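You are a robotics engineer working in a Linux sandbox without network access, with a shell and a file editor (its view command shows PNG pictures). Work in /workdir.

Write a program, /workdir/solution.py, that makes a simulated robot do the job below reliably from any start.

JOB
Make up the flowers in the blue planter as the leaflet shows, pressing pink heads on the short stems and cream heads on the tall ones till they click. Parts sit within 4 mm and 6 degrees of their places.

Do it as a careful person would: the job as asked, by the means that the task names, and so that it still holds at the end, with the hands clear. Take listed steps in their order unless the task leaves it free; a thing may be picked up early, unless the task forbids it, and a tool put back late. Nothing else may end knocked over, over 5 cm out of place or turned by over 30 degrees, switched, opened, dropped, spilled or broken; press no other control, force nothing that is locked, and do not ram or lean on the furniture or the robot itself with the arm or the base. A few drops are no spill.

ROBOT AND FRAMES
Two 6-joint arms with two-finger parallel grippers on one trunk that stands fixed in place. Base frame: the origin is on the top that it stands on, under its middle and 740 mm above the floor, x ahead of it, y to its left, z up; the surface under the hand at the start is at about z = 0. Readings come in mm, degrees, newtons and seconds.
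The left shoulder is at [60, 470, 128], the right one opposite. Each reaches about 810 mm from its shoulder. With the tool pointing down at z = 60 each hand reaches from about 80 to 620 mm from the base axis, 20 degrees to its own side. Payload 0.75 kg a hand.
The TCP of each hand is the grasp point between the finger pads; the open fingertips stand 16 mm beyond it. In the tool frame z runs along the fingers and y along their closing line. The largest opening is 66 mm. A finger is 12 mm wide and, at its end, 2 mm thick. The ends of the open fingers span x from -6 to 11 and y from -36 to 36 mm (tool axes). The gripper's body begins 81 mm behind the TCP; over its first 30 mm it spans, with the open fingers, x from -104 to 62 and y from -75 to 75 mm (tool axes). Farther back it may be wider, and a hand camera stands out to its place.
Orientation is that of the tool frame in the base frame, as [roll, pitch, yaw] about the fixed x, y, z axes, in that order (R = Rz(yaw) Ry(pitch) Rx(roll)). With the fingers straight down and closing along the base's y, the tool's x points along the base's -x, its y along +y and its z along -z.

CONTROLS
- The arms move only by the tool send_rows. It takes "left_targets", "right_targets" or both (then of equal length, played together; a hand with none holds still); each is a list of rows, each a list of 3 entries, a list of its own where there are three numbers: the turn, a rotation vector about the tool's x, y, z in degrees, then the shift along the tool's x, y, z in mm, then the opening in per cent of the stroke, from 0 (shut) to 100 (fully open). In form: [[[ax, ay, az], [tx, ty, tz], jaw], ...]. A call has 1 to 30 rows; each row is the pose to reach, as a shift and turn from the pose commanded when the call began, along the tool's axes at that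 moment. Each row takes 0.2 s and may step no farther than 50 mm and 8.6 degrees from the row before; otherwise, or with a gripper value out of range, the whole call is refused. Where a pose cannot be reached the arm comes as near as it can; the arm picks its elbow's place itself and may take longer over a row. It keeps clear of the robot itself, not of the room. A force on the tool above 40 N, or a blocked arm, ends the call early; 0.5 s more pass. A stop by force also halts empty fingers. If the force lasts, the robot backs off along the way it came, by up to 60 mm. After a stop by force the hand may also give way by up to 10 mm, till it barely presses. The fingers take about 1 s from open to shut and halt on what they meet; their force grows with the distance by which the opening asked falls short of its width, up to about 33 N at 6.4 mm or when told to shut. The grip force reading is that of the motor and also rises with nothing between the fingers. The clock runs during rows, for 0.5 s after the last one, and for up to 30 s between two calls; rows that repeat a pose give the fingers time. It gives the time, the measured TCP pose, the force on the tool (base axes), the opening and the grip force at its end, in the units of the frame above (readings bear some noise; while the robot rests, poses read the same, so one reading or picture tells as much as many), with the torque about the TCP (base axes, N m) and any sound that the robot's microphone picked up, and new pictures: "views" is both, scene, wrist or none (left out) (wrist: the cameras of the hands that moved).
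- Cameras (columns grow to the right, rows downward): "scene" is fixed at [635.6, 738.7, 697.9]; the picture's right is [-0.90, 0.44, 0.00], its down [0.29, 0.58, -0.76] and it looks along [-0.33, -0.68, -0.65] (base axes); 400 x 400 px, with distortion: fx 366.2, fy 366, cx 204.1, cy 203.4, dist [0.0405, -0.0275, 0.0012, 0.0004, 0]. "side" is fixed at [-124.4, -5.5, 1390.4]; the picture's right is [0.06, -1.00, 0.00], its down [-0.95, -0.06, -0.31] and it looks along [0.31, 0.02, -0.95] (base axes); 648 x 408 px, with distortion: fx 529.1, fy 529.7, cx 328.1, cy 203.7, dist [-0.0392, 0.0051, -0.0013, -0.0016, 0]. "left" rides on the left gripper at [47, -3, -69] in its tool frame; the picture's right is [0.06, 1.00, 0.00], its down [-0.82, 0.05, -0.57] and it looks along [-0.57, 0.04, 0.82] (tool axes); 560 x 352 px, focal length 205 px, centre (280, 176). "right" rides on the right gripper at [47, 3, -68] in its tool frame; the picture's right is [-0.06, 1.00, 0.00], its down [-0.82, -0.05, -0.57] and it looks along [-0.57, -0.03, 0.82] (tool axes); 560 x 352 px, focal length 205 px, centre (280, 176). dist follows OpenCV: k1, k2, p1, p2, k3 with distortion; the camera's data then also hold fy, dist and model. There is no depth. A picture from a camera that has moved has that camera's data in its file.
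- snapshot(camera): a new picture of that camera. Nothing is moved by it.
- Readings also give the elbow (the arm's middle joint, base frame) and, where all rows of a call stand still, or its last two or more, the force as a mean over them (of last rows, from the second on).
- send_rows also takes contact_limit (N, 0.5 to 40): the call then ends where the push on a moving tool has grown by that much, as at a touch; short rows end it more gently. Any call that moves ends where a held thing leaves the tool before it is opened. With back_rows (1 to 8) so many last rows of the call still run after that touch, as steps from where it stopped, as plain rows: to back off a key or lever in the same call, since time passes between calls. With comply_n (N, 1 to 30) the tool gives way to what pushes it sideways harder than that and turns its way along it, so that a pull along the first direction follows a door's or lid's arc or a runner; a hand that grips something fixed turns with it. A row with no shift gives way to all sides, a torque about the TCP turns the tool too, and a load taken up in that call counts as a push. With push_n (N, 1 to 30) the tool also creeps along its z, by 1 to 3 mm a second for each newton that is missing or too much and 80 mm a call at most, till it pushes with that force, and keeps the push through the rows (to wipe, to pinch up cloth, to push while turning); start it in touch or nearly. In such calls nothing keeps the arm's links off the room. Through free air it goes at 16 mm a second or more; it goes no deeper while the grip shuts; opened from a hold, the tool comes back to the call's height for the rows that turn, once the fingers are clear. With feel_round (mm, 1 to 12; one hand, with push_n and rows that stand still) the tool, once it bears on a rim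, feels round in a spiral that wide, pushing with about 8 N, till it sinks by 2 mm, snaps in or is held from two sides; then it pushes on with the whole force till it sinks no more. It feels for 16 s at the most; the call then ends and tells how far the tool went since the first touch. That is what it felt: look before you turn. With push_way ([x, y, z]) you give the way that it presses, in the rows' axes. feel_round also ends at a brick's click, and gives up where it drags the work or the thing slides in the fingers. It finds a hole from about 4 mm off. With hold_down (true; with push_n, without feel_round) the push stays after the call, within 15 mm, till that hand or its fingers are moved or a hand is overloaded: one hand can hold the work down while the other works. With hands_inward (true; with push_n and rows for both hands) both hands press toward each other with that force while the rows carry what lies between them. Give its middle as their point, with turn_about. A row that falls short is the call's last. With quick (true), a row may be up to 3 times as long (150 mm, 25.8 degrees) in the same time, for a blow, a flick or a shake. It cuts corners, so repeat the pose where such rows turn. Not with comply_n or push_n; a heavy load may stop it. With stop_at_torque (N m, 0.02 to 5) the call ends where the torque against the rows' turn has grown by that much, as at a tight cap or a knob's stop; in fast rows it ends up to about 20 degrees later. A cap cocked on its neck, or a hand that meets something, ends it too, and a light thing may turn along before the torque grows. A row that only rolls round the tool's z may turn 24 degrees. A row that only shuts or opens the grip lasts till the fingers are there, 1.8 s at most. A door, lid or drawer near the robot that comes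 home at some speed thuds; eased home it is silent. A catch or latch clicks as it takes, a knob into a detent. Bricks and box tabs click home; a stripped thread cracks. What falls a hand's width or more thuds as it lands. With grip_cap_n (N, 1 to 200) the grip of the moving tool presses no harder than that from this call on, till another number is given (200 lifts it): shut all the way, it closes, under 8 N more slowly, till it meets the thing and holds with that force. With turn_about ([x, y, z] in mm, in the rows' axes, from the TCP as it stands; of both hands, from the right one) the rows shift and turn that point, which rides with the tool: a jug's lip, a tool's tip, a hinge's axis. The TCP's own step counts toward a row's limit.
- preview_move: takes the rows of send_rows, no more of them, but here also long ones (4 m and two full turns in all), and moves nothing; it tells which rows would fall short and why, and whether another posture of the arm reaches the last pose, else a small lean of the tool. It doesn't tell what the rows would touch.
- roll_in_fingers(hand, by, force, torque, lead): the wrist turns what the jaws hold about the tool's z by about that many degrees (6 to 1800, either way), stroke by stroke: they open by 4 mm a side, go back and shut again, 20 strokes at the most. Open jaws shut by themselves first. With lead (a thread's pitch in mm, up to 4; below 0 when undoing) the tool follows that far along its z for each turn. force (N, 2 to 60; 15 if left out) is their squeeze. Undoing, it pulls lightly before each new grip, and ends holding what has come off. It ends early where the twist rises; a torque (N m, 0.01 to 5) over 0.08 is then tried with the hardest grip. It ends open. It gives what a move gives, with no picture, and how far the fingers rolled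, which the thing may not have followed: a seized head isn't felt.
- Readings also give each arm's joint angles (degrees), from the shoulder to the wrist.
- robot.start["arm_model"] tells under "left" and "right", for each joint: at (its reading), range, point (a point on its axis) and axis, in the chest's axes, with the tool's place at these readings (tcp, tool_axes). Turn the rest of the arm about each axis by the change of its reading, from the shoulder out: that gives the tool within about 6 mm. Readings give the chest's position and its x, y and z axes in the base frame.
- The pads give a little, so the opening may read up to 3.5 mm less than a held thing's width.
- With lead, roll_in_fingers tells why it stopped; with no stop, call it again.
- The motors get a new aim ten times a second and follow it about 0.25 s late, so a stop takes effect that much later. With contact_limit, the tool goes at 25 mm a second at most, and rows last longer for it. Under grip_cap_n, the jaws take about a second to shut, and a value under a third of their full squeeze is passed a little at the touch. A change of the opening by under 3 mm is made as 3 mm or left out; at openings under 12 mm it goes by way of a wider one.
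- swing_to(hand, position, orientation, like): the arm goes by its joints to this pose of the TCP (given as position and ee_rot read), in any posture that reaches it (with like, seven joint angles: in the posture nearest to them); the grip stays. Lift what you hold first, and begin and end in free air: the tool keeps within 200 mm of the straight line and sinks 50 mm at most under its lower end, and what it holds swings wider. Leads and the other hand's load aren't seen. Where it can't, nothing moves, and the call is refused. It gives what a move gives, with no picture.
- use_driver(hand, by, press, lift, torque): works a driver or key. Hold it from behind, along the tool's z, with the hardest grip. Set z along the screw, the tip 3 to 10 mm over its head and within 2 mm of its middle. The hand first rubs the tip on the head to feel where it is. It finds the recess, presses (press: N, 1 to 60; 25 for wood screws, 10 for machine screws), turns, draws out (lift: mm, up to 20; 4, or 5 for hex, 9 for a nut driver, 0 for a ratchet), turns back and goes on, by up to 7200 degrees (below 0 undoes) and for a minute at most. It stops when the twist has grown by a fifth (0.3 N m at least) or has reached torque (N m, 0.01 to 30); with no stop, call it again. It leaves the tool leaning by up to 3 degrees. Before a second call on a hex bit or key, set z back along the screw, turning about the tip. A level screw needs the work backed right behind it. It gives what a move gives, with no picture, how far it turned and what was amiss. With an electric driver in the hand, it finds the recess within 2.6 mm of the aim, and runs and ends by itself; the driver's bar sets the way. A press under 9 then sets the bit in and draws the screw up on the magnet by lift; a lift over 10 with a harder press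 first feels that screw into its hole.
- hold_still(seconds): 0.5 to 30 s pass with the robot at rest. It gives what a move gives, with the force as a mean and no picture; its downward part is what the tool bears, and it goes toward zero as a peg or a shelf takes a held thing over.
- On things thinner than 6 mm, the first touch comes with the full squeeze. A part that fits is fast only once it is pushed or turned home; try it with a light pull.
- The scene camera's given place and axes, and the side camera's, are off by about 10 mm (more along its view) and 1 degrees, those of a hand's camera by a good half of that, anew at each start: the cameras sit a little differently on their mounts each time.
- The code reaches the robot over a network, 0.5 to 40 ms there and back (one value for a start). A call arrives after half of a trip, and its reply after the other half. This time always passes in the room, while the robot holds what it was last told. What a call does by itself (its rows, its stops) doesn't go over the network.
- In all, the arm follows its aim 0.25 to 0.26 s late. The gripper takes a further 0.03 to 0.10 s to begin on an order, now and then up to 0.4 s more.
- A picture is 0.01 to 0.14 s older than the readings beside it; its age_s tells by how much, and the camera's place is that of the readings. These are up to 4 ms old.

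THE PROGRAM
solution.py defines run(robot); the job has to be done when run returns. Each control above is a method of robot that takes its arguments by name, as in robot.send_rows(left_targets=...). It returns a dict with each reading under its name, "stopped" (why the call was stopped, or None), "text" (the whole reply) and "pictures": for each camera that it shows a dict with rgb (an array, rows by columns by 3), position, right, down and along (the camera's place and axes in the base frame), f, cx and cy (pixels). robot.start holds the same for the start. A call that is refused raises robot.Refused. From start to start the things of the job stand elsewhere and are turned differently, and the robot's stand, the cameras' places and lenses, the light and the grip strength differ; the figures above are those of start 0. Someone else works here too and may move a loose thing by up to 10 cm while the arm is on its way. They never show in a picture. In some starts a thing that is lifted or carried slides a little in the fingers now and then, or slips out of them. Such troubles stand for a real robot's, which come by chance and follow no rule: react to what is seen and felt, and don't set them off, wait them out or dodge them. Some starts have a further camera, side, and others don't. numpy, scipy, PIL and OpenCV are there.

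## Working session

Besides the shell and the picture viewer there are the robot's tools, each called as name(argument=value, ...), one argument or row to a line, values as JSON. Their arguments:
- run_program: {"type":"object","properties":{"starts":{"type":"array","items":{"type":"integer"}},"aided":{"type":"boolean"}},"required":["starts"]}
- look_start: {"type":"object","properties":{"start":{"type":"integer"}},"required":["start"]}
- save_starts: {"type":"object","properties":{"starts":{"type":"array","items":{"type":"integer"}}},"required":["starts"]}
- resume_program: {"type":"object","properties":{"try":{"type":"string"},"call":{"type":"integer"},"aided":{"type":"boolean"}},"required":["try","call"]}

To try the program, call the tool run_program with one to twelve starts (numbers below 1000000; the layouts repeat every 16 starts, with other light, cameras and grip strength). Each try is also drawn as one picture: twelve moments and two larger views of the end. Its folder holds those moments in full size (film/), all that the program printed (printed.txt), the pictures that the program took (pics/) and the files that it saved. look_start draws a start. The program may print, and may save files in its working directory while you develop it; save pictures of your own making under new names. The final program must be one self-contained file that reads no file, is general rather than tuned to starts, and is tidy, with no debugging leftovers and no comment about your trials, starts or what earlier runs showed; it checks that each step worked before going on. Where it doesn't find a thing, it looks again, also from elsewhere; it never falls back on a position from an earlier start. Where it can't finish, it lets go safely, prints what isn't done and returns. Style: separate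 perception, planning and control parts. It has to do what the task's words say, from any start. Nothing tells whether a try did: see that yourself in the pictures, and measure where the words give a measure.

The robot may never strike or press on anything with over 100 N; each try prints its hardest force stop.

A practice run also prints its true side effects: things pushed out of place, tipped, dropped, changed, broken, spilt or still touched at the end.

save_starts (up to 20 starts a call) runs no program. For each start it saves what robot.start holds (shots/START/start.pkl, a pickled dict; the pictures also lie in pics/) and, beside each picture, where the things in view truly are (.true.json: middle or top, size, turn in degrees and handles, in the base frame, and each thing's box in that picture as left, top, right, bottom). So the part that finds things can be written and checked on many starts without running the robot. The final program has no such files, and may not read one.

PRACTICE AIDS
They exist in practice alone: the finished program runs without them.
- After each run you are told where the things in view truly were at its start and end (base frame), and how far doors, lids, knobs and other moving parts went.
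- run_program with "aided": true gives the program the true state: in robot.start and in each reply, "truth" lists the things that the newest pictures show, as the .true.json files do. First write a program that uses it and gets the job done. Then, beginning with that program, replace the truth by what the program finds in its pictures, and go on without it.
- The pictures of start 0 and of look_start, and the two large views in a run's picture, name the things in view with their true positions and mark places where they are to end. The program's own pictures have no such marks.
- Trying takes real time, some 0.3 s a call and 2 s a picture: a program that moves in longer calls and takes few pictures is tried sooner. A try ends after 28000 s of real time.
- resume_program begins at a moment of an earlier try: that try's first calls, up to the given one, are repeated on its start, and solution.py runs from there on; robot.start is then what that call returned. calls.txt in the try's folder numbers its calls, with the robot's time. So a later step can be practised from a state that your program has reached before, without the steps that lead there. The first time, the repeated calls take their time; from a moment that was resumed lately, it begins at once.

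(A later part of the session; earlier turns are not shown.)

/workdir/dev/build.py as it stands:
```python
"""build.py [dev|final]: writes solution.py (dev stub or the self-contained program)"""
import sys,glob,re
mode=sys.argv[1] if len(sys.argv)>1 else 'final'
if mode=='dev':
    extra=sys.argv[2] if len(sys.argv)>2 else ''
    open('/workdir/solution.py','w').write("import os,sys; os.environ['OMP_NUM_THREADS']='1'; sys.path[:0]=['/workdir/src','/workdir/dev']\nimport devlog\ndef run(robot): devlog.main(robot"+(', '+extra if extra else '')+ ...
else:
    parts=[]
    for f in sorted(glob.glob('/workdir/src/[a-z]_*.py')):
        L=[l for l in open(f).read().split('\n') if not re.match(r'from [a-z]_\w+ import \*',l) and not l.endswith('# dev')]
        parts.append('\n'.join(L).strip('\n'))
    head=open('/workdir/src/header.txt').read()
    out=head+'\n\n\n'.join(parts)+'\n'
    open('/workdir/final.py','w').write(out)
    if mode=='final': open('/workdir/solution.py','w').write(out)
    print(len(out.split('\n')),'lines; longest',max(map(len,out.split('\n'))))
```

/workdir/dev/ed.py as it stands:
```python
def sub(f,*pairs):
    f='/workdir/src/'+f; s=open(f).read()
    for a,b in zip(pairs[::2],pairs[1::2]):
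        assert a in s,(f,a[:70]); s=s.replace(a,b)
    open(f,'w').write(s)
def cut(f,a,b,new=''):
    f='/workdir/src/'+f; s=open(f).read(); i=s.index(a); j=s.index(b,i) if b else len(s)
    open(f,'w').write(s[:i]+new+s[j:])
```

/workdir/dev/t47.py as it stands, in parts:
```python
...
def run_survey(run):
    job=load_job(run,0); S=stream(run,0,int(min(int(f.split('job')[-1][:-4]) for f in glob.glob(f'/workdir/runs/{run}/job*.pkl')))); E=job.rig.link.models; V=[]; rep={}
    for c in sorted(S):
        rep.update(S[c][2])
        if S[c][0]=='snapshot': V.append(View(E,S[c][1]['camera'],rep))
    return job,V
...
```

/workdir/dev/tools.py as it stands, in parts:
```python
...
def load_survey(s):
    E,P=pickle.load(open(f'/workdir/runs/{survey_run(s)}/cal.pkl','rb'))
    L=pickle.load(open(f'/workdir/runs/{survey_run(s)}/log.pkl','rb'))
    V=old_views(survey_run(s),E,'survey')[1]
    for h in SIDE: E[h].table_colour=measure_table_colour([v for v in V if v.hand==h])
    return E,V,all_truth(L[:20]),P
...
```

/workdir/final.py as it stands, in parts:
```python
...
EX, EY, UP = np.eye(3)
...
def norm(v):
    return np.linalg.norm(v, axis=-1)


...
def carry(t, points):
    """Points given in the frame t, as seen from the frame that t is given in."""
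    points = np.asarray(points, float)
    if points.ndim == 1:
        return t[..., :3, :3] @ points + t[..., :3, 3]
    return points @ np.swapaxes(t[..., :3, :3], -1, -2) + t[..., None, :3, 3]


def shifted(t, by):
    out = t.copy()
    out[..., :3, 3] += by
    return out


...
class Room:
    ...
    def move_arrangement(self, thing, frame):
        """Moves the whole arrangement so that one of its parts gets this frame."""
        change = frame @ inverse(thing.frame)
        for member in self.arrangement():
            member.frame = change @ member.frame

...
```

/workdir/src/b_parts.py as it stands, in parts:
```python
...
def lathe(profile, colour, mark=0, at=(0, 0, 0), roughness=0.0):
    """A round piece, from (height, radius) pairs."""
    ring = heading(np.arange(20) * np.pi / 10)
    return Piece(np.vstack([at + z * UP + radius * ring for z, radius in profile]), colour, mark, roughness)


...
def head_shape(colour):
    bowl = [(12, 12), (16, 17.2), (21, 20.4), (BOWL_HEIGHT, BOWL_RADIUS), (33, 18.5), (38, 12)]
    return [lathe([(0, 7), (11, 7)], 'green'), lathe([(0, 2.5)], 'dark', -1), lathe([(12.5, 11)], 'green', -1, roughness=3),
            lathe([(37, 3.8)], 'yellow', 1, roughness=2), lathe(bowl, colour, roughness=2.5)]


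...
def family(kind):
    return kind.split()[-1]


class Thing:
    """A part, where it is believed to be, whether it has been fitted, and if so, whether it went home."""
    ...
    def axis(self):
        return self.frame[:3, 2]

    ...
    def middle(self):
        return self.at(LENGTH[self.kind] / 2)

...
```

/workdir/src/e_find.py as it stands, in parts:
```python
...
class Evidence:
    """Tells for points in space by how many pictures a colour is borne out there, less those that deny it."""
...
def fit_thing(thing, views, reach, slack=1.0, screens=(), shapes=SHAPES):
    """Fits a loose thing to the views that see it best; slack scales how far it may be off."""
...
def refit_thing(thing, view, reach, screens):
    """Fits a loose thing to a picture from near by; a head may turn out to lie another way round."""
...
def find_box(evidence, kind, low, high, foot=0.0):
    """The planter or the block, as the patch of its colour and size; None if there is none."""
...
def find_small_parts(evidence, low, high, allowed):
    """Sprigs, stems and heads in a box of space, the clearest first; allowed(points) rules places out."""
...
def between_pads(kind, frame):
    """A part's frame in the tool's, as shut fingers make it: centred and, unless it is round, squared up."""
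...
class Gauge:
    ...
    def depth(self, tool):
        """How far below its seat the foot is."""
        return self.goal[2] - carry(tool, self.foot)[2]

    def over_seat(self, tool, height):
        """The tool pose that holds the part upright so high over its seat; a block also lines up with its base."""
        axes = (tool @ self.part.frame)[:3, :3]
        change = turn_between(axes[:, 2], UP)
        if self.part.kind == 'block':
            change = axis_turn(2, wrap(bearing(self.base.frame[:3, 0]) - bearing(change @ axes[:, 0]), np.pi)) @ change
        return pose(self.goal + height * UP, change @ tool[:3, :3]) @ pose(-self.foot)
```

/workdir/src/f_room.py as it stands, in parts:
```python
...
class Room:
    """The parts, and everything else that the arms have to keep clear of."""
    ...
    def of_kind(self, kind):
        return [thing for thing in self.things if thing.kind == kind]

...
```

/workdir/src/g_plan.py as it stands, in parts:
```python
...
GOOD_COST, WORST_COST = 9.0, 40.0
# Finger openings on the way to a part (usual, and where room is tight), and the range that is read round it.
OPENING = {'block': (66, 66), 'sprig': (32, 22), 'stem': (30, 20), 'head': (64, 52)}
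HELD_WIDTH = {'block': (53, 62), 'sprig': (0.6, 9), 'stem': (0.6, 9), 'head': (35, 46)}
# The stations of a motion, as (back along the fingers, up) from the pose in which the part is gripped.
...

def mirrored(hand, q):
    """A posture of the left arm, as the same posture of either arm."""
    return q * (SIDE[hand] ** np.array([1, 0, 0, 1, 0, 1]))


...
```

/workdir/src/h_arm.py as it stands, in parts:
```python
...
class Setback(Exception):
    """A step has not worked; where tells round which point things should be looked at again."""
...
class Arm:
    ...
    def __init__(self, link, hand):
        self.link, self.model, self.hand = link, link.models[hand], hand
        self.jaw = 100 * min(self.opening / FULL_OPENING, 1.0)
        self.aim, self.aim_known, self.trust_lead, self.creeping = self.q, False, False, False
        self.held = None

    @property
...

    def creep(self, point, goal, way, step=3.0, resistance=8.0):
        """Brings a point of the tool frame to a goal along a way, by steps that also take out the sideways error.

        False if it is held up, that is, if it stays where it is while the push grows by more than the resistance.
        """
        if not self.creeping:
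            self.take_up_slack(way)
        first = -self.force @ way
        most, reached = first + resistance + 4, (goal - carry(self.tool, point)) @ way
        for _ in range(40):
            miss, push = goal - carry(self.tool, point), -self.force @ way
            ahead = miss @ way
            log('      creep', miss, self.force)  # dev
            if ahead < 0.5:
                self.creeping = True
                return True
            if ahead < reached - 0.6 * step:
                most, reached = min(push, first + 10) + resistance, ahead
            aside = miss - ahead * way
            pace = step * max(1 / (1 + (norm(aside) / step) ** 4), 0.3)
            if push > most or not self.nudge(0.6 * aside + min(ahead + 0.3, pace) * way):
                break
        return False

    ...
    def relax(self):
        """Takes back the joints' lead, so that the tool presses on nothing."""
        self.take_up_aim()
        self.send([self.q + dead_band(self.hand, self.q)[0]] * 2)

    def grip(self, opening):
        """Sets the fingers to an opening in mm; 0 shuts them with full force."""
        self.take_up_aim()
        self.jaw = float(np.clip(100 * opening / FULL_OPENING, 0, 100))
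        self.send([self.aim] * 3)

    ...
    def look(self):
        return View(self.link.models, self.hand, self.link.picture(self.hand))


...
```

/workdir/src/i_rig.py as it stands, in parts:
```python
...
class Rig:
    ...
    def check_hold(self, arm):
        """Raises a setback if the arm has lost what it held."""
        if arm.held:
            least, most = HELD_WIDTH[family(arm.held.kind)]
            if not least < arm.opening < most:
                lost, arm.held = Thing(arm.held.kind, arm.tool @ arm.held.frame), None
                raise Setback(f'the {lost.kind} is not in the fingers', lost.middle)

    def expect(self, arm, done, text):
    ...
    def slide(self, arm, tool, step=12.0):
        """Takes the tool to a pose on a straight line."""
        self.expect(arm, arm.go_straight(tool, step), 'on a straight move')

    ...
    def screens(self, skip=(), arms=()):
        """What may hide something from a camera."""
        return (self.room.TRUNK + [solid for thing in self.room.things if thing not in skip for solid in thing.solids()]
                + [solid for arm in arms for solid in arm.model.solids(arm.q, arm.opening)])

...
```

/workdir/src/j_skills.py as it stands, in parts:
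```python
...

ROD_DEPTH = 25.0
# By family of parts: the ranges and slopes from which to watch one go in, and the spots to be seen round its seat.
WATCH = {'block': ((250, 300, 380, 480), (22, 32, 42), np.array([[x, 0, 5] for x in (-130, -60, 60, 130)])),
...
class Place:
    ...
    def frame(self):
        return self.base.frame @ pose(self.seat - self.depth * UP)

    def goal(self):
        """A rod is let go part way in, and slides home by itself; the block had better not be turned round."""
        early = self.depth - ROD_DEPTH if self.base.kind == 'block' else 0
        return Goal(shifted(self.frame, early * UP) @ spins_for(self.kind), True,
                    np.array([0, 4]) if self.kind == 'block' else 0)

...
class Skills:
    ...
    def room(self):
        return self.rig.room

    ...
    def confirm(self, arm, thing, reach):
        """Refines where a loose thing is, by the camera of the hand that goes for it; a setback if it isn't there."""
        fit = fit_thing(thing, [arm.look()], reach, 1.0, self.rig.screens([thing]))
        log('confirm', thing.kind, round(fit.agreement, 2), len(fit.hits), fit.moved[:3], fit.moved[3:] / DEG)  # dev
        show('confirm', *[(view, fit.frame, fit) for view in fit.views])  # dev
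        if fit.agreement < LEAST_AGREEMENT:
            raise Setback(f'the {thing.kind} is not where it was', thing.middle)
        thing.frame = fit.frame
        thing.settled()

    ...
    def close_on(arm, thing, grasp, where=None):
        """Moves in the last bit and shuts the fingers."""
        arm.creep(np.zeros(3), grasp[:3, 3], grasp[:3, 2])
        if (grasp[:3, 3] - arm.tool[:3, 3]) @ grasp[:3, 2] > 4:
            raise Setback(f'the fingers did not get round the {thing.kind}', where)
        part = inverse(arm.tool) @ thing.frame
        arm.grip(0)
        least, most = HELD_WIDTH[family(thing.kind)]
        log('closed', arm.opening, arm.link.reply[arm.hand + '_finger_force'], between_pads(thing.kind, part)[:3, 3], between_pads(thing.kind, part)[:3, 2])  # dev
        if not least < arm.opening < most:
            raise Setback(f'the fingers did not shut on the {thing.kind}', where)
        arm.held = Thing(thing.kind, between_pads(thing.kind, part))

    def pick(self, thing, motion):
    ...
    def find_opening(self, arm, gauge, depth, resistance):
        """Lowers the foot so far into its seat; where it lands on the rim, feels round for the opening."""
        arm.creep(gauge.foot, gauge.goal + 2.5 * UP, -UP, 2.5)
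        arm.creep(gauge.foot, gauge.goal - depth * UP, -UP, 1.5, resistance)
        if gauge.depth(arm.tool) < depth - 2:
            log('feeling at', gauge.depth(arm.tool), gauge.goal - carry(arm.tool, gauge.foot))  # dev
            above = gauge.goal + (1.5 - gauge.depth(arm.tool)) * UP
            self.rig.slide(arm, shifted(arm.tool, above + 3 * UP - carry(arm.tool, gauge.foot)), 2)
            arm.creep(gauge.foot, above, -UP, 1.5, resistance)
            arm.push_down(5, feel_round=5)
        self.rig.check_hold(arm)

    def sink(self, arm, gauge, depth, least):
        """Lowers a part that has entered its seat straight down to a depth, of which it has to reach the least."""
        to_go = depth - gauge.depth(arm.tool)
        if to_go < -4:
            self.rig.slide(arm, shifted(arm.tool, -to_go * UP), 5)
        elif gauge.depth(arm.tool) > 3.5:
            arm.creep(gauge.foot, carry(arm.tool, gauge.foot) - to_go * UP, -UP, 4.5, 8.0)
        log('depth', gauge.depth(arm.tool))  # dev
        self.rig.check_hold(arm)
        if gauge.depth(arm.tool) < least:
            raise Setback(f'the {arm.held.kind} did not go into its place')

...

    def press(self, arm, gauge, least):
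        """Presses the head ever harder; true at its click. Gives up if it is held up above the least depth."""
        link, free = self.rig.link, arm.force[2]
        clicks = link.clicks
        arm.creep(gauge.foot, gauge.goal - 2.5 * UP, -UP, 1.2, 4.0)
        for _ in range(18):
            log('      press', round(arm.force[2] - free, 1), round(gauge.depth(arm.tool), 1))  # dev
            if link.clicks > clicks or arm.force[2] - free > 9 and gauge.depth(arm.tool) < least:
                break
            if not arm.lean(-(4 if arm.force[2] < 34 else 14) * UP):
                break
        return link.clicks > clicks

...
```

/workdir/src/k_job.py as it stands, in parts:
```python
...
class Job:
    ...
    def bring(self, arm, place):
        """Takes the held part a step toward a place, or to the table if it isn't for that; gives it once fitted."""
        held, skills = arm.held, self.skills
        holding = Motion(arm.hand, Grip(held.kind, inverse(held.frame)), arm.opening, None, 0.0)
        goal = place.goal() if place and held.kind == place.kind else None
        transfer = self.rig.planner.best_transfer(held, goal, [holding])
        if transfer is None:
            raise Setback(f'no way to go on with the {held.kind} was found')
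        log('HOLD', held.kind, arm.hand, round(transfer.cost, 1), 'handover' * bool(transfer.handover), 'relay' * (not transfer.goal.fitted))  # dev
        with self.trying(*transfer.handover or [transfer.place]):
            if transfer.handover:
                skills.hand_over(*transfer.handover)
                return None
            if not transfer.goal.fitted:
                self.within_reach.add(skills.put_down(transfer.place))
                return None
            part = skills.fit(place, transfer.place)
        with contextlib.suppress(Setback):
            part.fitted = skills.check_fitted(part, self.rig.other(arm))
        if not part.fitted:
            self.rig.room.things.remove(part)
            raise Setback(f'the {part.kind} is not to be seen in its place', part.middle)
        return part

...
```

```bash
cd /workdir/dev && python - <<'E'
from ed import *
sub('h_arm.py','''    def creep(self, point, goal, way, step=3.0, resistance=8.0):
        """Brings a point of the tool frame to a goal along a way, by steps that also take out the sideways error.

        False if it is held up, that is, if it stays where it is while the push grows by more than the resistance.
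''','''    def creep(self, point, goal, way, step=3.0, resistance=8.0, within=None):
        """Brings a point of the tool frame to a goal along a way, by steps that also take out the sideways error.

        It slows down unless that error is within so much (a step, if left out). False if it is held up, that is,
        if it stays where it is while the push grows by more than the resistance.
''',
'''            pace = step * max(1 / (1 + (norm(aside) / step) ** 4), 0.3)
''','''            pace = step * max(1 / (1 + (norm(aside) / (within or step)) ** 4), 0.12 if within else 0.3)
''',
'''        self.held = None
''','''        # What the fingers hold, in the tool frame, and how many more tries it is worth in this grip.
        self.held, self.tries_left = None, 0
''')
sub('i_rig.py','''        """Raises a setback if the arm has lost what it held."""
        if arm.held:
            least, most = HELD_WIDTH[family(arm.held.kind)]
            if not least < arm.opening < most:
                lost, arm.held = Thing(arm.held.kind, arm.tool @ arm.held.frame), None
                raise Setback(f'the {lost.kind} is not in the fingers', lost.middle)
''','''        """Raises a setback if the arm has lost what it held, or has come to hold it by a wrong spot."""
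        if arm.held and not is_held_width(arm.held.kind, arm.opening):
            arm.grip(0)
            if arm.opening < EMPTY_WIDTH:
                lost, arm.held = Thing(arm.held.kind, arm.tool @ arm.held.frame), None
                raise Setback(f'the {lost.kind} is not in the fingers', lost.middle)
            if arm.tries_left >= 0:
                arm.tries_left = -1
                raise Setback(f'the {arm.held.kind} has slipped in the fingers')
''')
sub('g_plan.py',"""HELD_WIDTH = {'block': (53, 62), 'sprig': (0.6, 9), 'stem': (0.6, 9), 'head': (35, 46)}""",
"""EMPTY_WIDTH = 0.6
HELD_WIDTH = {'block': (53, 62), 'sprig': (EMPTY_WIDTH, 9), 'stem': (EMPTY_WIDTH, 9), 'head': (35, 46)}""",
'''# Finger openings on the way to a part (usual, and where room is tight), and the range that is read round it.
''','''# Finger openings on the way to a part (usual, and where room is tight), and what shut fingers read round it.
''',
'''def mirrored(hand, q):''','''def is_held_width(kind, opening):
    least, most = HELD_WIDTH[family(kind)]
    return least <= opening < most


def mirrored(hand, q):''')
sub('j_skills.py','''        least, most = HELD_WIDTH[family(thing.kind)]
''','','''        if not least < arm.opening < most:
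''','''        if not is_held_width(thing.kind, arm.opening):
''',
'''        arm.held = Thing(thing.kind, between_pads(thing.kind, part))
''','''        arm.held, arm.tries_left = Thing(thing.kind, between_pads(thing.kind, part)), TRIES_PER_GRIP
''',
'''ROD_DEPTH = 25.0
''','''ROD_DEPTH, TRIES_PER_GRIP = 25.0, 4
''',
'''        fit = fit_thing(thing, [arm.look()], reach, 1.0, self.rig.screens([thing]))
''','''        fit = refit_thing(thing, arm.look(), reach, self.rig.screens([thing]))
''',
'''            above = gauge.goal + (1.5 - gauge.depth(arm.tool)) * UP
''','''            above = gauge.goal + (1.5 - gauge.depth(arm.tool)) * UP
            arm.relax()
''',
'''gauge.goal - 2.5 * UP, -UP, 1.2, 4.0)''','''gauge.goal - 2.5 * UP, -UP, 1.2, 4.0, 0.75)''')
cut('j_skills.py','    def sink(self','    def press(self','''    def sink(self, arm, gauge, depth):
        """Lowers a part that has entered its seat straight down to a depth; gives by how much it falls short."""
        to_go = depth - gauge.depth(arm.tool)
        if to_go < -4:
            self.rig.slide(arm, shifted(arm.tool, -to_go * UP), 5)
        elif gauge.depth(arm.tool) > 3.5:
            arm.creep(gauge.foot, carry(arm.tool, gauge.foot) - to_go * UP, -UP, 4.5, 8.0)
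        log('depth', gauge.depth(arm.tool))  # dev
        self.rig.check_hold(arm)
        return depth - gauge.depth(arm.tool)

    def seat_block(self, arm, place, gauge):
        """If one end catches on the rim, the block swivels; it is then drawn lengthwise till that end drops in."""
        self.find_opening(arm, gauge, 8, 6.0)
        short = self.sink(arm, gauge, place.depth + 3)
        for way in (gauge.base.frame[:3, 0], -gauge.base.frame[:3, 0]):
            if 7 < short < place.depth - 5:
                arm.relax()
                self.rig.slide(arm, shifted(arm.tool, 7 * UP), 3)
                arm.creep(gauge.foot, gauge.goal + 9 * way - gauge.depth(arm.tool) * UP, way)
                short = self.sink(arm, gauge, place.depth + 3)
        if short > 7:
            raise Setback('the block did not go into the planter')
        self.room.move_arrangement(place.base, shifted(place.base.frame, gauge.aside(arm.tool) * 0.7))

    def insert_rod(self, arm, gauge):
        self.find_opening(arm, gauge, 5, 4.0)
        if self.sink(arm, gauge, ROD_DEPTH) > 6:
            raise Setback(f'the {arm.held.kind} did not go into its hole')

''')
sub('e_find.py','''    def over_seat(self, tool, height):''','''    def aside(self, tool):
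        """How far beside its seat the foot is."""
        return (carry(tool, self.foot) - self.goal) * [1, 1, 0]

    def over_seat(self, tool, height):''')
sub('k_job.py','''        goal = place.goal() if place and held.kind == place.kind else None
''','''        goal = place.goal() if place and held.kind == place.kind and arm.tries_left > 0 else None
        arm.tries_left -= 1
''',
'''"""Takes the held part a step toward a place, or to the table if it isn't for that; gives it once fitted."""''',
'''"""Takes the held part a step toward a place; gives it once fitted.

        It goes to the table instead if it isn't for that place, or if it had better be gripped anew.
        """''')
sub('b_parts.py','''    return [lathe([(0, 7), (11, 7)], 'green'), lathe([(0, 2.5)], 'dark', -1), lathe([(12.5, 11)], 'green', -1, roughness=3),
            lathe([(37, 3.8)], 'yellow', 1, roughness=2), lathe(bowl, colour, roughness=2.5)]''',
'''    return [lathe([(0, 7), (11, 7)], 'green'), lathe([(0, 2.5)], 'dark', -1),
            lathe([(12.5, 11)], 'green', -1, roughness=3), lathe([(37, 3.8)], 'yellow', 1, roughness=2),
            lathe(bowl, colour, roughness=2.5)]''')
E
sed -n 80,200p ../src/d_fit.py; python build.py check; awk 'length>120' ../final.py
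```

```text
        pixels, depth = view.project(corners)
        facing = unit(view.eye - corners.mean(0)) @ frame[:3, 2]
        if piece.colour is None:
            corners, pixels, depth = corners[depth > 15], pixels[depth > 15], depth[depth > 15]
        if len(depth) > 2 and depth.min() > 15 and (facing * piece.mark > 0.35 or not piece.mark):
            order = cv2.convexHull(pixels.astype(np.float32), returnPoints=False)[:, 0]
            sides = pixels[np.roll(order, -1)] - pixels[order]
            hulls.append((piece, corners[order], pixels[order], depth[order], sides,
                          unit(sides)[:, ::-1] * [1, -1], norm(corners.mean(0) - view.eye)))
    for piece, corners, pixels, depth, sides, normals, distance in hulls:
        if piece.colour is None:
            continue
        reached = np.r_[0, np.cumsum(norm(sides))]
        at = np.linspace(0, reached[-1], int(np.clip(reached[-1] / spacing, 8, 1500)), endpoint=False) + 1e-3
        k = np.searchsorted(reached[1:-1], at)
        share = ((at - reached[k]) / norm(sides)[k])[:, None]
        spots, after = pixels[k] + share * sides[k], (k + 1) % len(pixels)
        share = share / (share + (1 - share) * (depth[after] / depth[k])[:, None])
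        points = corners[k] + share * (corners[after] - corners[k])
        shown = (sample(clear_mask(view), spots[None])[0] == 1) & (points[:, 2] > above)
        shown &= np.cumsum(shown) % (1 + shown.sum() // 200) == 0
        for other, _, its_pixels, _, _, its_normals, its_distance in hulls:
            in_front = other.colour in ('green', None) or its_distance < distance
            if other is not piece and (other.colour == piece.colour or in_front and not (other.mark or piece.mark)):
                shown &= ((spots[:, None] - its_pixels) * its_normals).sum(2).max(1) > 1
        if screens and shown.any():
            shown[shown] = in_sight(view.eye, points[shown], screens)
        if shown.any():
            yield piece, points[shown], spots[shown], normals[k][shown]


def find_edges(view, colour, pixels, normals, reach):
    """How far along each normal the colour ends, and how clearly (0 to 1)."""
    steps = np.arange(-np.ceil(reach) - 2, np.ceil(reach) + 2.1, 0.5)
    line = pixels[:, None] + steps[:, None] * normals[:, None]
    amount, clear = sample(colour_map(view, colour), line), sample(clear_mask(view), line)
    rgb = sample(view.rgb, line).astype(float)
    drop = amount[:, :-6] - amount[:, 6:]
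    if colour == 'pale':
        drop = amount[:, :-6] * norm(np.log((rgb[:, :-6] + 20) / (rgb[:, 6:] + 20))) / 0.4
    drop = np.clip(drop, 0, 1) * (clear[:, :-6] * clear[:, 6:] == 1)
    change, steps = norm(rgb[:, 4:-2] - rgb[:, 2:-4]), steps[3:-3]
    best = (drop * np.sqrt(change) / (1 + (steps / reach) ** 2)).argmax(1)
    near = (np.abs(steps - steps[best, None]) < 1.1) * (change ** 3 + 1e-6)
    return near @ steps / near.sum(1), ramp(drop[np.arange(len(best)), best], 0.15, 0.5)


class Fit:
    """A part's frame, fitted so that its outline lies on the edges in the pictures.

    spread tells how far it may shift (mm) and turn (degrees) about the pivot, along the given axes.
    With a carrier (a pose) the frame and the axes are given relative to that.
    Only what lies above the given level, and behind none of the screens (solids), counts.
    """

    SWELL = 0.6  # By so many pixels, blur may push the whole outline out or in.

    def __init__(self, shape, frame, views, spread, pivot=(0, 0, 0), axes=np.eye(3), carrier=np.eye(4),
                 above=-np.inf, screens=()):
        self.shape, self.views, self.carrier, self.screens = shape, views, carrier, screens
        self.first, self.axes, self.pivot, self.above = frame, axes, carry(frame, pivot), above
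        self.spread = np.array(spread, float) * [1, 1, 1, DEG, DEG, DEG]
        self.frame, self.moved = frame, np.zeros(6)
        self.agreement, self.doubt = 0.0, np.diag(self.spread ** 2)
        self.hits, self.heights, self.endwise, self.colours = np.zeros((4, 0))

    def run(self, reach=6.0):
        """Edges are first sought within reach (mm), then ever nearer."""
        while True:
            self.step(reach)
            if reach < 0.8:
                return self
            reach *= 0.55

    def step(self, reach):
        frame, axes, found = self.carrier @ self.frame, self.carrier[:3, :3] @ self.axes, []
        pivot = carry(self.carrier, self.pivot + self.axes @ self.moved[:3])
        for view in self.views:
            for piece, points, pixels, normals in outline(view, frame, self.shape, self.above, self.screens):
                depth = view.project(points)[1]
                span, near = np.clip(np.array([reach, 0]).clip(0.6 * piece.roughness) * view.focal / depth.mean(), 1.5, 30)
                miss, clearness = find_edges(view, piece.colour, pixels, normals, span)
                noise = np.hypot(0.7 * span, piece.roughness * view.focal / depth)
                away = -(normals * (pixels - view.centre)).sum(1)
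                slope = np.c_[view.focal * normals, away] / depth[:, None] @ view.camera[:3, :3].T
                found.append((np.c_[slope @ axes, np.cross(points - pivot, slope) @ axes] * self.spread, miss,
                              clearness / (1 + (1.6 * miss / span) ** 2) ** 2 / noise ** 2,
                              clearness * (np.abs(miss) < near), carry(inverse(frame), points)[:, 2],
                              (unit(slope) @ frame[:3, 2]) ** 2, np.full(len(miss), piece.colour)))
        if not found:
            self.agreement, (self.hits, self.heights, self.endwise, self.colours) = 0.0, np.zeros((4, 0))
            return
        rows, misses, weights, self.hits, self.heights, self.endwise, self.colours = map(np.concatenate, zip(*found))
        rows = np.c_[rows, np.full(len(rows), self.SWELL)]
        doubt = np.linalg.inv(rows.T @ (rows * weights[:, None]) + np.eye(7))[:6]
        self.moved += self.spread * (doubt @ (rows.T @ (weights * misses) - np.r_[self.moved / self.spread, 0]))
        spin = turn(self.axes @ self.moved[3:])
        self.frame = pose(self.pivot + self.axes @ self.moved[:3] - spin @ self.pivot, spin) @ self.first
        self.agreement = self.hits.mean()
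        self.doubt = doubt[:, :6] * np.outer(self.spread, self.spread)

    @property
    def evenness(self):
        """The agreement, with each colour counting alike."""
        return np.mean([self.hits[self.colours == colour].mean() for colour in set(self.colours)] or 0)

    def end_seen(self, height):
        """How well (0 to 1) the pictures bear out that the part ends at this height."""
        weight = self.endwise * (np.abs(self.heights - height) < 2.5)
        return weight @ self.hits / (weight.sum() + 0.1)

    def doubt_at(self, point):
        """The covariance of a point of the part, along the axes that its frame is given in."""
        lever = carry(self.frame, point) - self.pivot - self.axes @ self.moved[:3]
        slope = np.c_[self.axes, np.cross(self.axes.T, lever).T]
        return slope @ self.doubt @ slope.T
2754 lines; longest 123
                span, near = np.clip(np.array([reach, 0]).clip(0.6 * piece.roughness) * view.focal / depth.mean(), 1.5, 30)
```

```bash
cd /workdir/dev && python - <<'E'
from ed import *
sub('d_fit.py','''                span, near = np.clip(np.array([reach, 0]).clip(0.6 * piece.roughness) * view.focal / depth.mean(), 1.5, 30)
''','''                reaches = np.maximum([reach, 0], 0.6 * piece.roughness)
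                span, near = np.clip(reaches * view.focal / depth.mean(), 1.5, 30)
''')
E
export OMP_NUM_THREADS=1; (python t28.py 0 1 2 3 4 5 6 7 > /tmp/a.txt 2>&1; python t29.py 0 1 2 3 4 5 6 7 >> /tmp/a.txt 2>&1) & (python t28.py 8 9 10 11 12 13 14 15 > /tmp/b.txt 2>&1;  python t29.py 8 9 10 11 12 13 14 15 >> /tmp/b.txt 2>&1); wait; cat /tmp/a.txt /tmp/b.txt | cut -c1-230
```

```text
0 4.0 8.2 [1, 1, 4, 3, 4, 3, 4]
1 3.3 7.9 [1, 1, 4, 3, 4, 3, 4]
2 3.8 7.8 [1, 1, 4, 3, 4, 3, 4]
3 3.0 7.8 [1, 1, 4, 3, 4, 3, 4]
4 3.1 7.7 [1, 1, 4, 3, 4, 3, 3]
5 3.5 7.8 [1, 1, 4, 3, 4, 3, 4]
6 3.7 8.3 [1, 1, 4, 3, 4, 3, 4]
7 3.1 8.2 [1, 1, 4, 3, 4, 3, 4]
0 bl:l2 sp:r1 sp:l2 sp:r6 sp:r9(7) sh:r1 sh:r1 sh:r0 pi:l0 pi:l0 pi:l1 ta:r1 ta:r1 ta:r1 ta:r1 cr:l0 cr:l0 cr:l1 cr:l1 t 21
1 bl:l2 sp:l2 sp:r2 sp:rH6 sp:r27(26) sh:r1 sh:r1 sh:r1 pi:l0 pi:l0 pi:l1 ta:l2 ta:r1 ta:r1 ta:r1 cr:l0 cr:l1 cr:l1 cr:l1 t 16
2 bl:l2 sp:r2 sp:r2 sp:r4 sp:r7 sh:r1 sh:r1 sh:r0 pi:l0 pi:l1 pi:l1 ta:r1 ta:r1 ta:r1 ta:r0 cr:l0 cr:l0 cr:l1 cr:r3 t 15
3 away:12 bl:l3 sp:r0 sp:l2 sp:r3 sp:rH7 sh:r0 sh:r1 sh:r1 pi:l1 pi:l1 pi:l2 ta:r0 ta:r0 ta:r1 ta:r1 cr:l1 cr:l1 cr:l1 cr:l5 t 20
Traceback (most recent call last):
  File "/workdir/dev/t29.py", line 19, in <module>
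    if not th: out.append(f'{kind[:2]}:FAIL'); th=job.loose(kind)[0]; print('   fail',kind,th.middle,th.axis)
                                                  ~~~~~~~~~~~~~~~^^^
IndexError: list index out of range
8 3.0 8.2 [1, 1, 4, 3, 4, 3, 4]
9 4.3 8.0 [1, 1, 4, 3, 4, 3, 4]
10 3.3 7.8 [1, 1, 4, 3, 4, 3, 4]
11 2.5 8.1 [1, 1, 4, 3, 4, 3, 4]
12 3.1 7.4 [1, 1, 4, 3, 4, 3, 4]
13 3.9 8.4 [1, 1, 4, 3, 4, 3, 4]
14 3.9 8.2 [1, 1, 4, 3, 4, 3, 4]
15 3.1 8.1 [1, 1, 4, 3, 4, 3, 4]
8 bl:l2 sp:l1 sp:r2 sp:r3 sp:r3 sh:r1 sh:r1 sh:r0 pi:l0 pi:l0 pi:l1 ta:r1 ta:r1 ta:r1 ta:r0 cr:l0 cr:l1 cr:l1 cr:r1 t 14
9 bl:l2 sp:l1 sp:r1 sp:r2 sp:r2 sh:l1 sh:r1 sh:r1 pi:l0 pi:l1 pi:l1 ta:l1 ta:r2 ta:r1 ta:r1 cr:l0 cr:l0 cr:l1 cr:l1 t 13
10 bl:l3 sp:r1 sp:r2 sp:r3 sp:r7 sh:r0 sh:r0 sh:r1 pi:l1 pi:l0 pi:l1 ta:r0 ta:r0 ta:r1 ta:r1 cr:l1 cr:l1 cr:l1 cr:l1 t 15
11 bl:r3 sp:l1 sp:r1 sp:l3 sp:r6 sh:r1 sh:r1 sh:r0 pi:l0 pi:l1 pi:l1 ta:r1 ta:r1 ta:r1 ta:r0 cr:l0 cr:l1 cr:l1 cr:l2 t 14
12 away:7 bl:r2 early pink head:6 sp:l1 sp:r1 sp:r1 sp:r3 sh:r0 sh:r0 sh:r0 pi:l0 pi:r1 pi:r1 ta:r1 ta:r0 ta:r0 ta:r0 cr:l0 cr:l1 cr:l1 cr:lH9 t 25
13 bl:l1 sp:l1 sp:r1 sp:r2 sp:rH6 sh:r1 sh:r1 sh:r1 pi:l0 pi:l0 pi:l0 ta:r1 ta:r1 ta:r1 ta:r1 cr:l0 cr:l0 cr:l1 cr:l1 t 19
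14 bl:l2 sp:l2 sp:r2 sp:r5 sp:r6 sh:l1 sh:r1 sh:r1 pi:l0 pi:l0 pi:l1 ta:l1 ta:r1 ta:r1 ta:r1 cr:l0 cr:l0 cr:l1 cr:lH9 t 23
15 bl:r3 sp:r1 sp:rH8 sp:rH9 sp:rH10 sh:r0 sh:r0 sh:r1 pi:r2 pi:l1 pi:l1 ta:r0 ta:r0 ta:r0 ta:r1 cr:l5 cr:l3 cr:l1 cr:lH8 t 22
```

```bash
cd /workdir/dev && cat > t48.py <<'E'
"""survey replay of runs: counts and errors against the job's own result"""
from t47 import *
import e_find
for a in sys.argv[1:]:
    if '_' in a: job,V=run_survey(a); old=job.rig.room.things
    else: V=load_survey(int(a))[1]; old=[]
    R=Room(V); ev=Evidence(V)
    nh=e_find.name_head
    def spy(ev,p,h):
        r=nh(ev,p,h)
        if r[0] is not None and r[1]<0.6: print('   weak',p.round(),r[0].kind,r[0].middle.round(),r[0].axis,round(r[1],2))
        return r
    e_find.name_head=spy
    R.things=[b for k in('planter','block') if (b:=find_box(ev,k,WORK_LOW,WORK_HIGH))]+find_small_parts(ev,WORK_LOW,WORK_HIGH,R.may_hold_part)
    e_find.name_head=nh
    print(a,[len(R.of_kind(k)) for k in SHAPES],[(t.kind[0],*t.middle.round().astype(int).tolist(),round(float(t.axis[2]),1)) for t in R.things if 'head' in t.kind],flush=True)
E
export OMP_NUM_THREADS=1; python t48.py 4 030_start20 030_start19 > /tmp/a.txt 2>&1 & python t48.py 030_start17 030_start22 030_start23 030_start28 > /tmp/b.txt 2>&1; wait; cat /tmp/a.txt /tmp/b.txt | cut -c1-250
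```

```text
   weak [387. 726.   9.] cream head [393. 741.  22.] [-0.26 -0.96 -0.12] 0.34
   weak [603. 104.  23.] cream head [603.  99.  20.] [0.05 0.97 0.24] 0.21
   weak [579.  93.  58.] cream head [579.  88.  55.] [-0.06  0.97  0.25] 0.23
4 [1, 1, 4, 3, 4, 3, 3] [('c', 378, 291, 22, 1.0), ('c', 190, 285, 21, 1.0), ('p', 407, 510, 33, 1.0), ('p', 477, 529, 33, 1.0), ('c', 159, 599, 21, 1.0), ('p', 541, 601, 24, 1.0)]
030_start20 [1, 1, 4, 3, 4, 3, 4] [('c', 378, 290, 20, 1.0), ('c', 190, 284, 20, 1.0), ('p', 408, 509, 30, 1.0), ('p', 476, 528, 30, 1.0), ('c', 159, 598, 20, 1.0), ('p', 542, 601, 20, 1.0), ('c', 393, 735, 20, 1.0)]
   weak [600. 285.  25.] pink head [604. 283.  21.] [0.35 0.11 0.93] 0.58
   weak [ 603. -107.   18.] cream head [ 606. -110.   19.] [-0.43  0.82  0.37] 0.27
   weak [577. -94.  55.] cream head [579. -94.  51.] [0. 0. 1.] 0.25
   weak [ 553. -148.   84.] cream head [ 553. -150.   78.] [0.2  0.23 0.95] 0.25
030_start19 [1, 1, 4, 3, 4, 3, 4] [('c', 403, 79, 22, -0.2), ('c', 527, 237, 21, 1.0), ('c', 198, 341, 20, 1.0), ('c', 563, 357, 21, 1.0), ('p', 182, 241, 21, 1.0), ('p', 432, 338, 31, 1.0), ('p', 604, 283, 21, 0.9)]
   weak [598. -57.  17.] cream head [600. -60.  17.] [-0.35  0.74  0.58] 0.3
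   weak [573. -50.  56.] cream head [570. -55.  57.] [ 0.49  0.87 -0.07] 0.32
030_start17 [1, 1, 4, 3, 4, 3, 4] [('c', 338, 226, 20, 1.0), ('c', 380, 299, 30, 1.0), ('c', 249, 381, 20, 1.0), ('c', 567, 357, 20, 1.0), ('p', 324, 408, 30, 1.0), ('p', 338, 116, 20, 1.0), ('p', 244, 561, 20, 1.0)]
   weak [213. 352.  26.] cream head [211. 345.  21.] [-0.12 -0.44 -0.89] 0.48
   weak [558. -30.  17.] cream head [555. -30.  19.] [0.72 0.09 0.69] 0.24
   weak [537.   3.  56.] cream head [534.  -1.  56.] [ 0.39  0.92 -0.05] 0.3
030_start22 [1, 1, 4, 3, 4, 3, 4] [('c', 463, 194, 20, 1.0), ('c', 211, 345, 21, -0.9), ('c', 374, 251, 22, -0.2), ('p', 343, 430, 29, 1.0), ('p', 168, 259, 20, 1.0), ('c', 361, 587, 20, 1.0), ('p', 560, 440, 20, 1.0)]
   weak [-16. 741.  21.] cream head [ -3. 739.  22.] [ 0.9  -0.23 -0.37] 0.23
   weak [ -5. 741.  29.] cream head [  7. 745.  25.] [ 0.9   0.3  -0.31] 0.25
   weak [-35. 737.  19.] cream head [-38. 747.  26.] [-0.28  0.72  0.63] 0.35
   weak [-24. 744.   6.] cream head [-14. 739.  18.] [ 0.69 -0.32  0.65] 0.19
   weak [ -4. 733.  35.] cream head [  8. 736.  30.] [ 0.92  0.26 -0.3 ] 0.26
   weak [  6. 734.  50.] cream head [ 12. 727.  39.] [ 0.55 -0.45 -0.7 ] 0.17
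   weak [-46. 738.   5.] cream head [-48. 750.  18.] [-0.14  0.88  0.45] 0.25
   weak [609. -78.  20.] cream head [612. -78.  18.] [-0.73 -0.27  0.63] 0.27
   weak [585. -71.  55.] cream head [582. -76.  56.] [ 0.42  0.9  -0.07] 0.26
   weak [606. -36.  24.] cream head [609. -35.  22.] [-0.64 -0.51  0.57] 0.26
030_start23 [1, 1, 4, 3, 4, 3, 4] [('c', 404, 282, 30, 1.0), ('c', 440, 368, 31, 1.0), ('c', 421, 438, 31, 1.0), ('p', 357, 523, 20, 1.0), ('c', 592, 390, 21, 1.0), ('p', 319, 354, 30, 1.0), ('p', 235, 363, 20, 1.0)]
   weak [428.  89.  24.] cream head [439.  79.  22.] [ 0.72 -0.63 -0.29] 0.5
030_start28 [1, 1, 4, 3, 4, 3, 4] [('c', 439, 79, 22, -0.3), ('c', 473, 238, 20, 1.0), ('c', 150, 220, 20, 1.0), ('p', 96, 22, 21, 1.0), ('c', 93, 318, 21, 1.0), ('p', 422, -39, 20, 1.0), ('p', 71, 190, 20, 1.0)]
```

```bash
cd /workdir && python dev/build.py dev && cat solution.py
```

```text
import os,sys; os.environ['OMP_NUM_THREADS']='1'; sys.path[:0]=['/workdir/src','/workdir/dev']
import devlog
def run(robot): devlog.main(robot)
```

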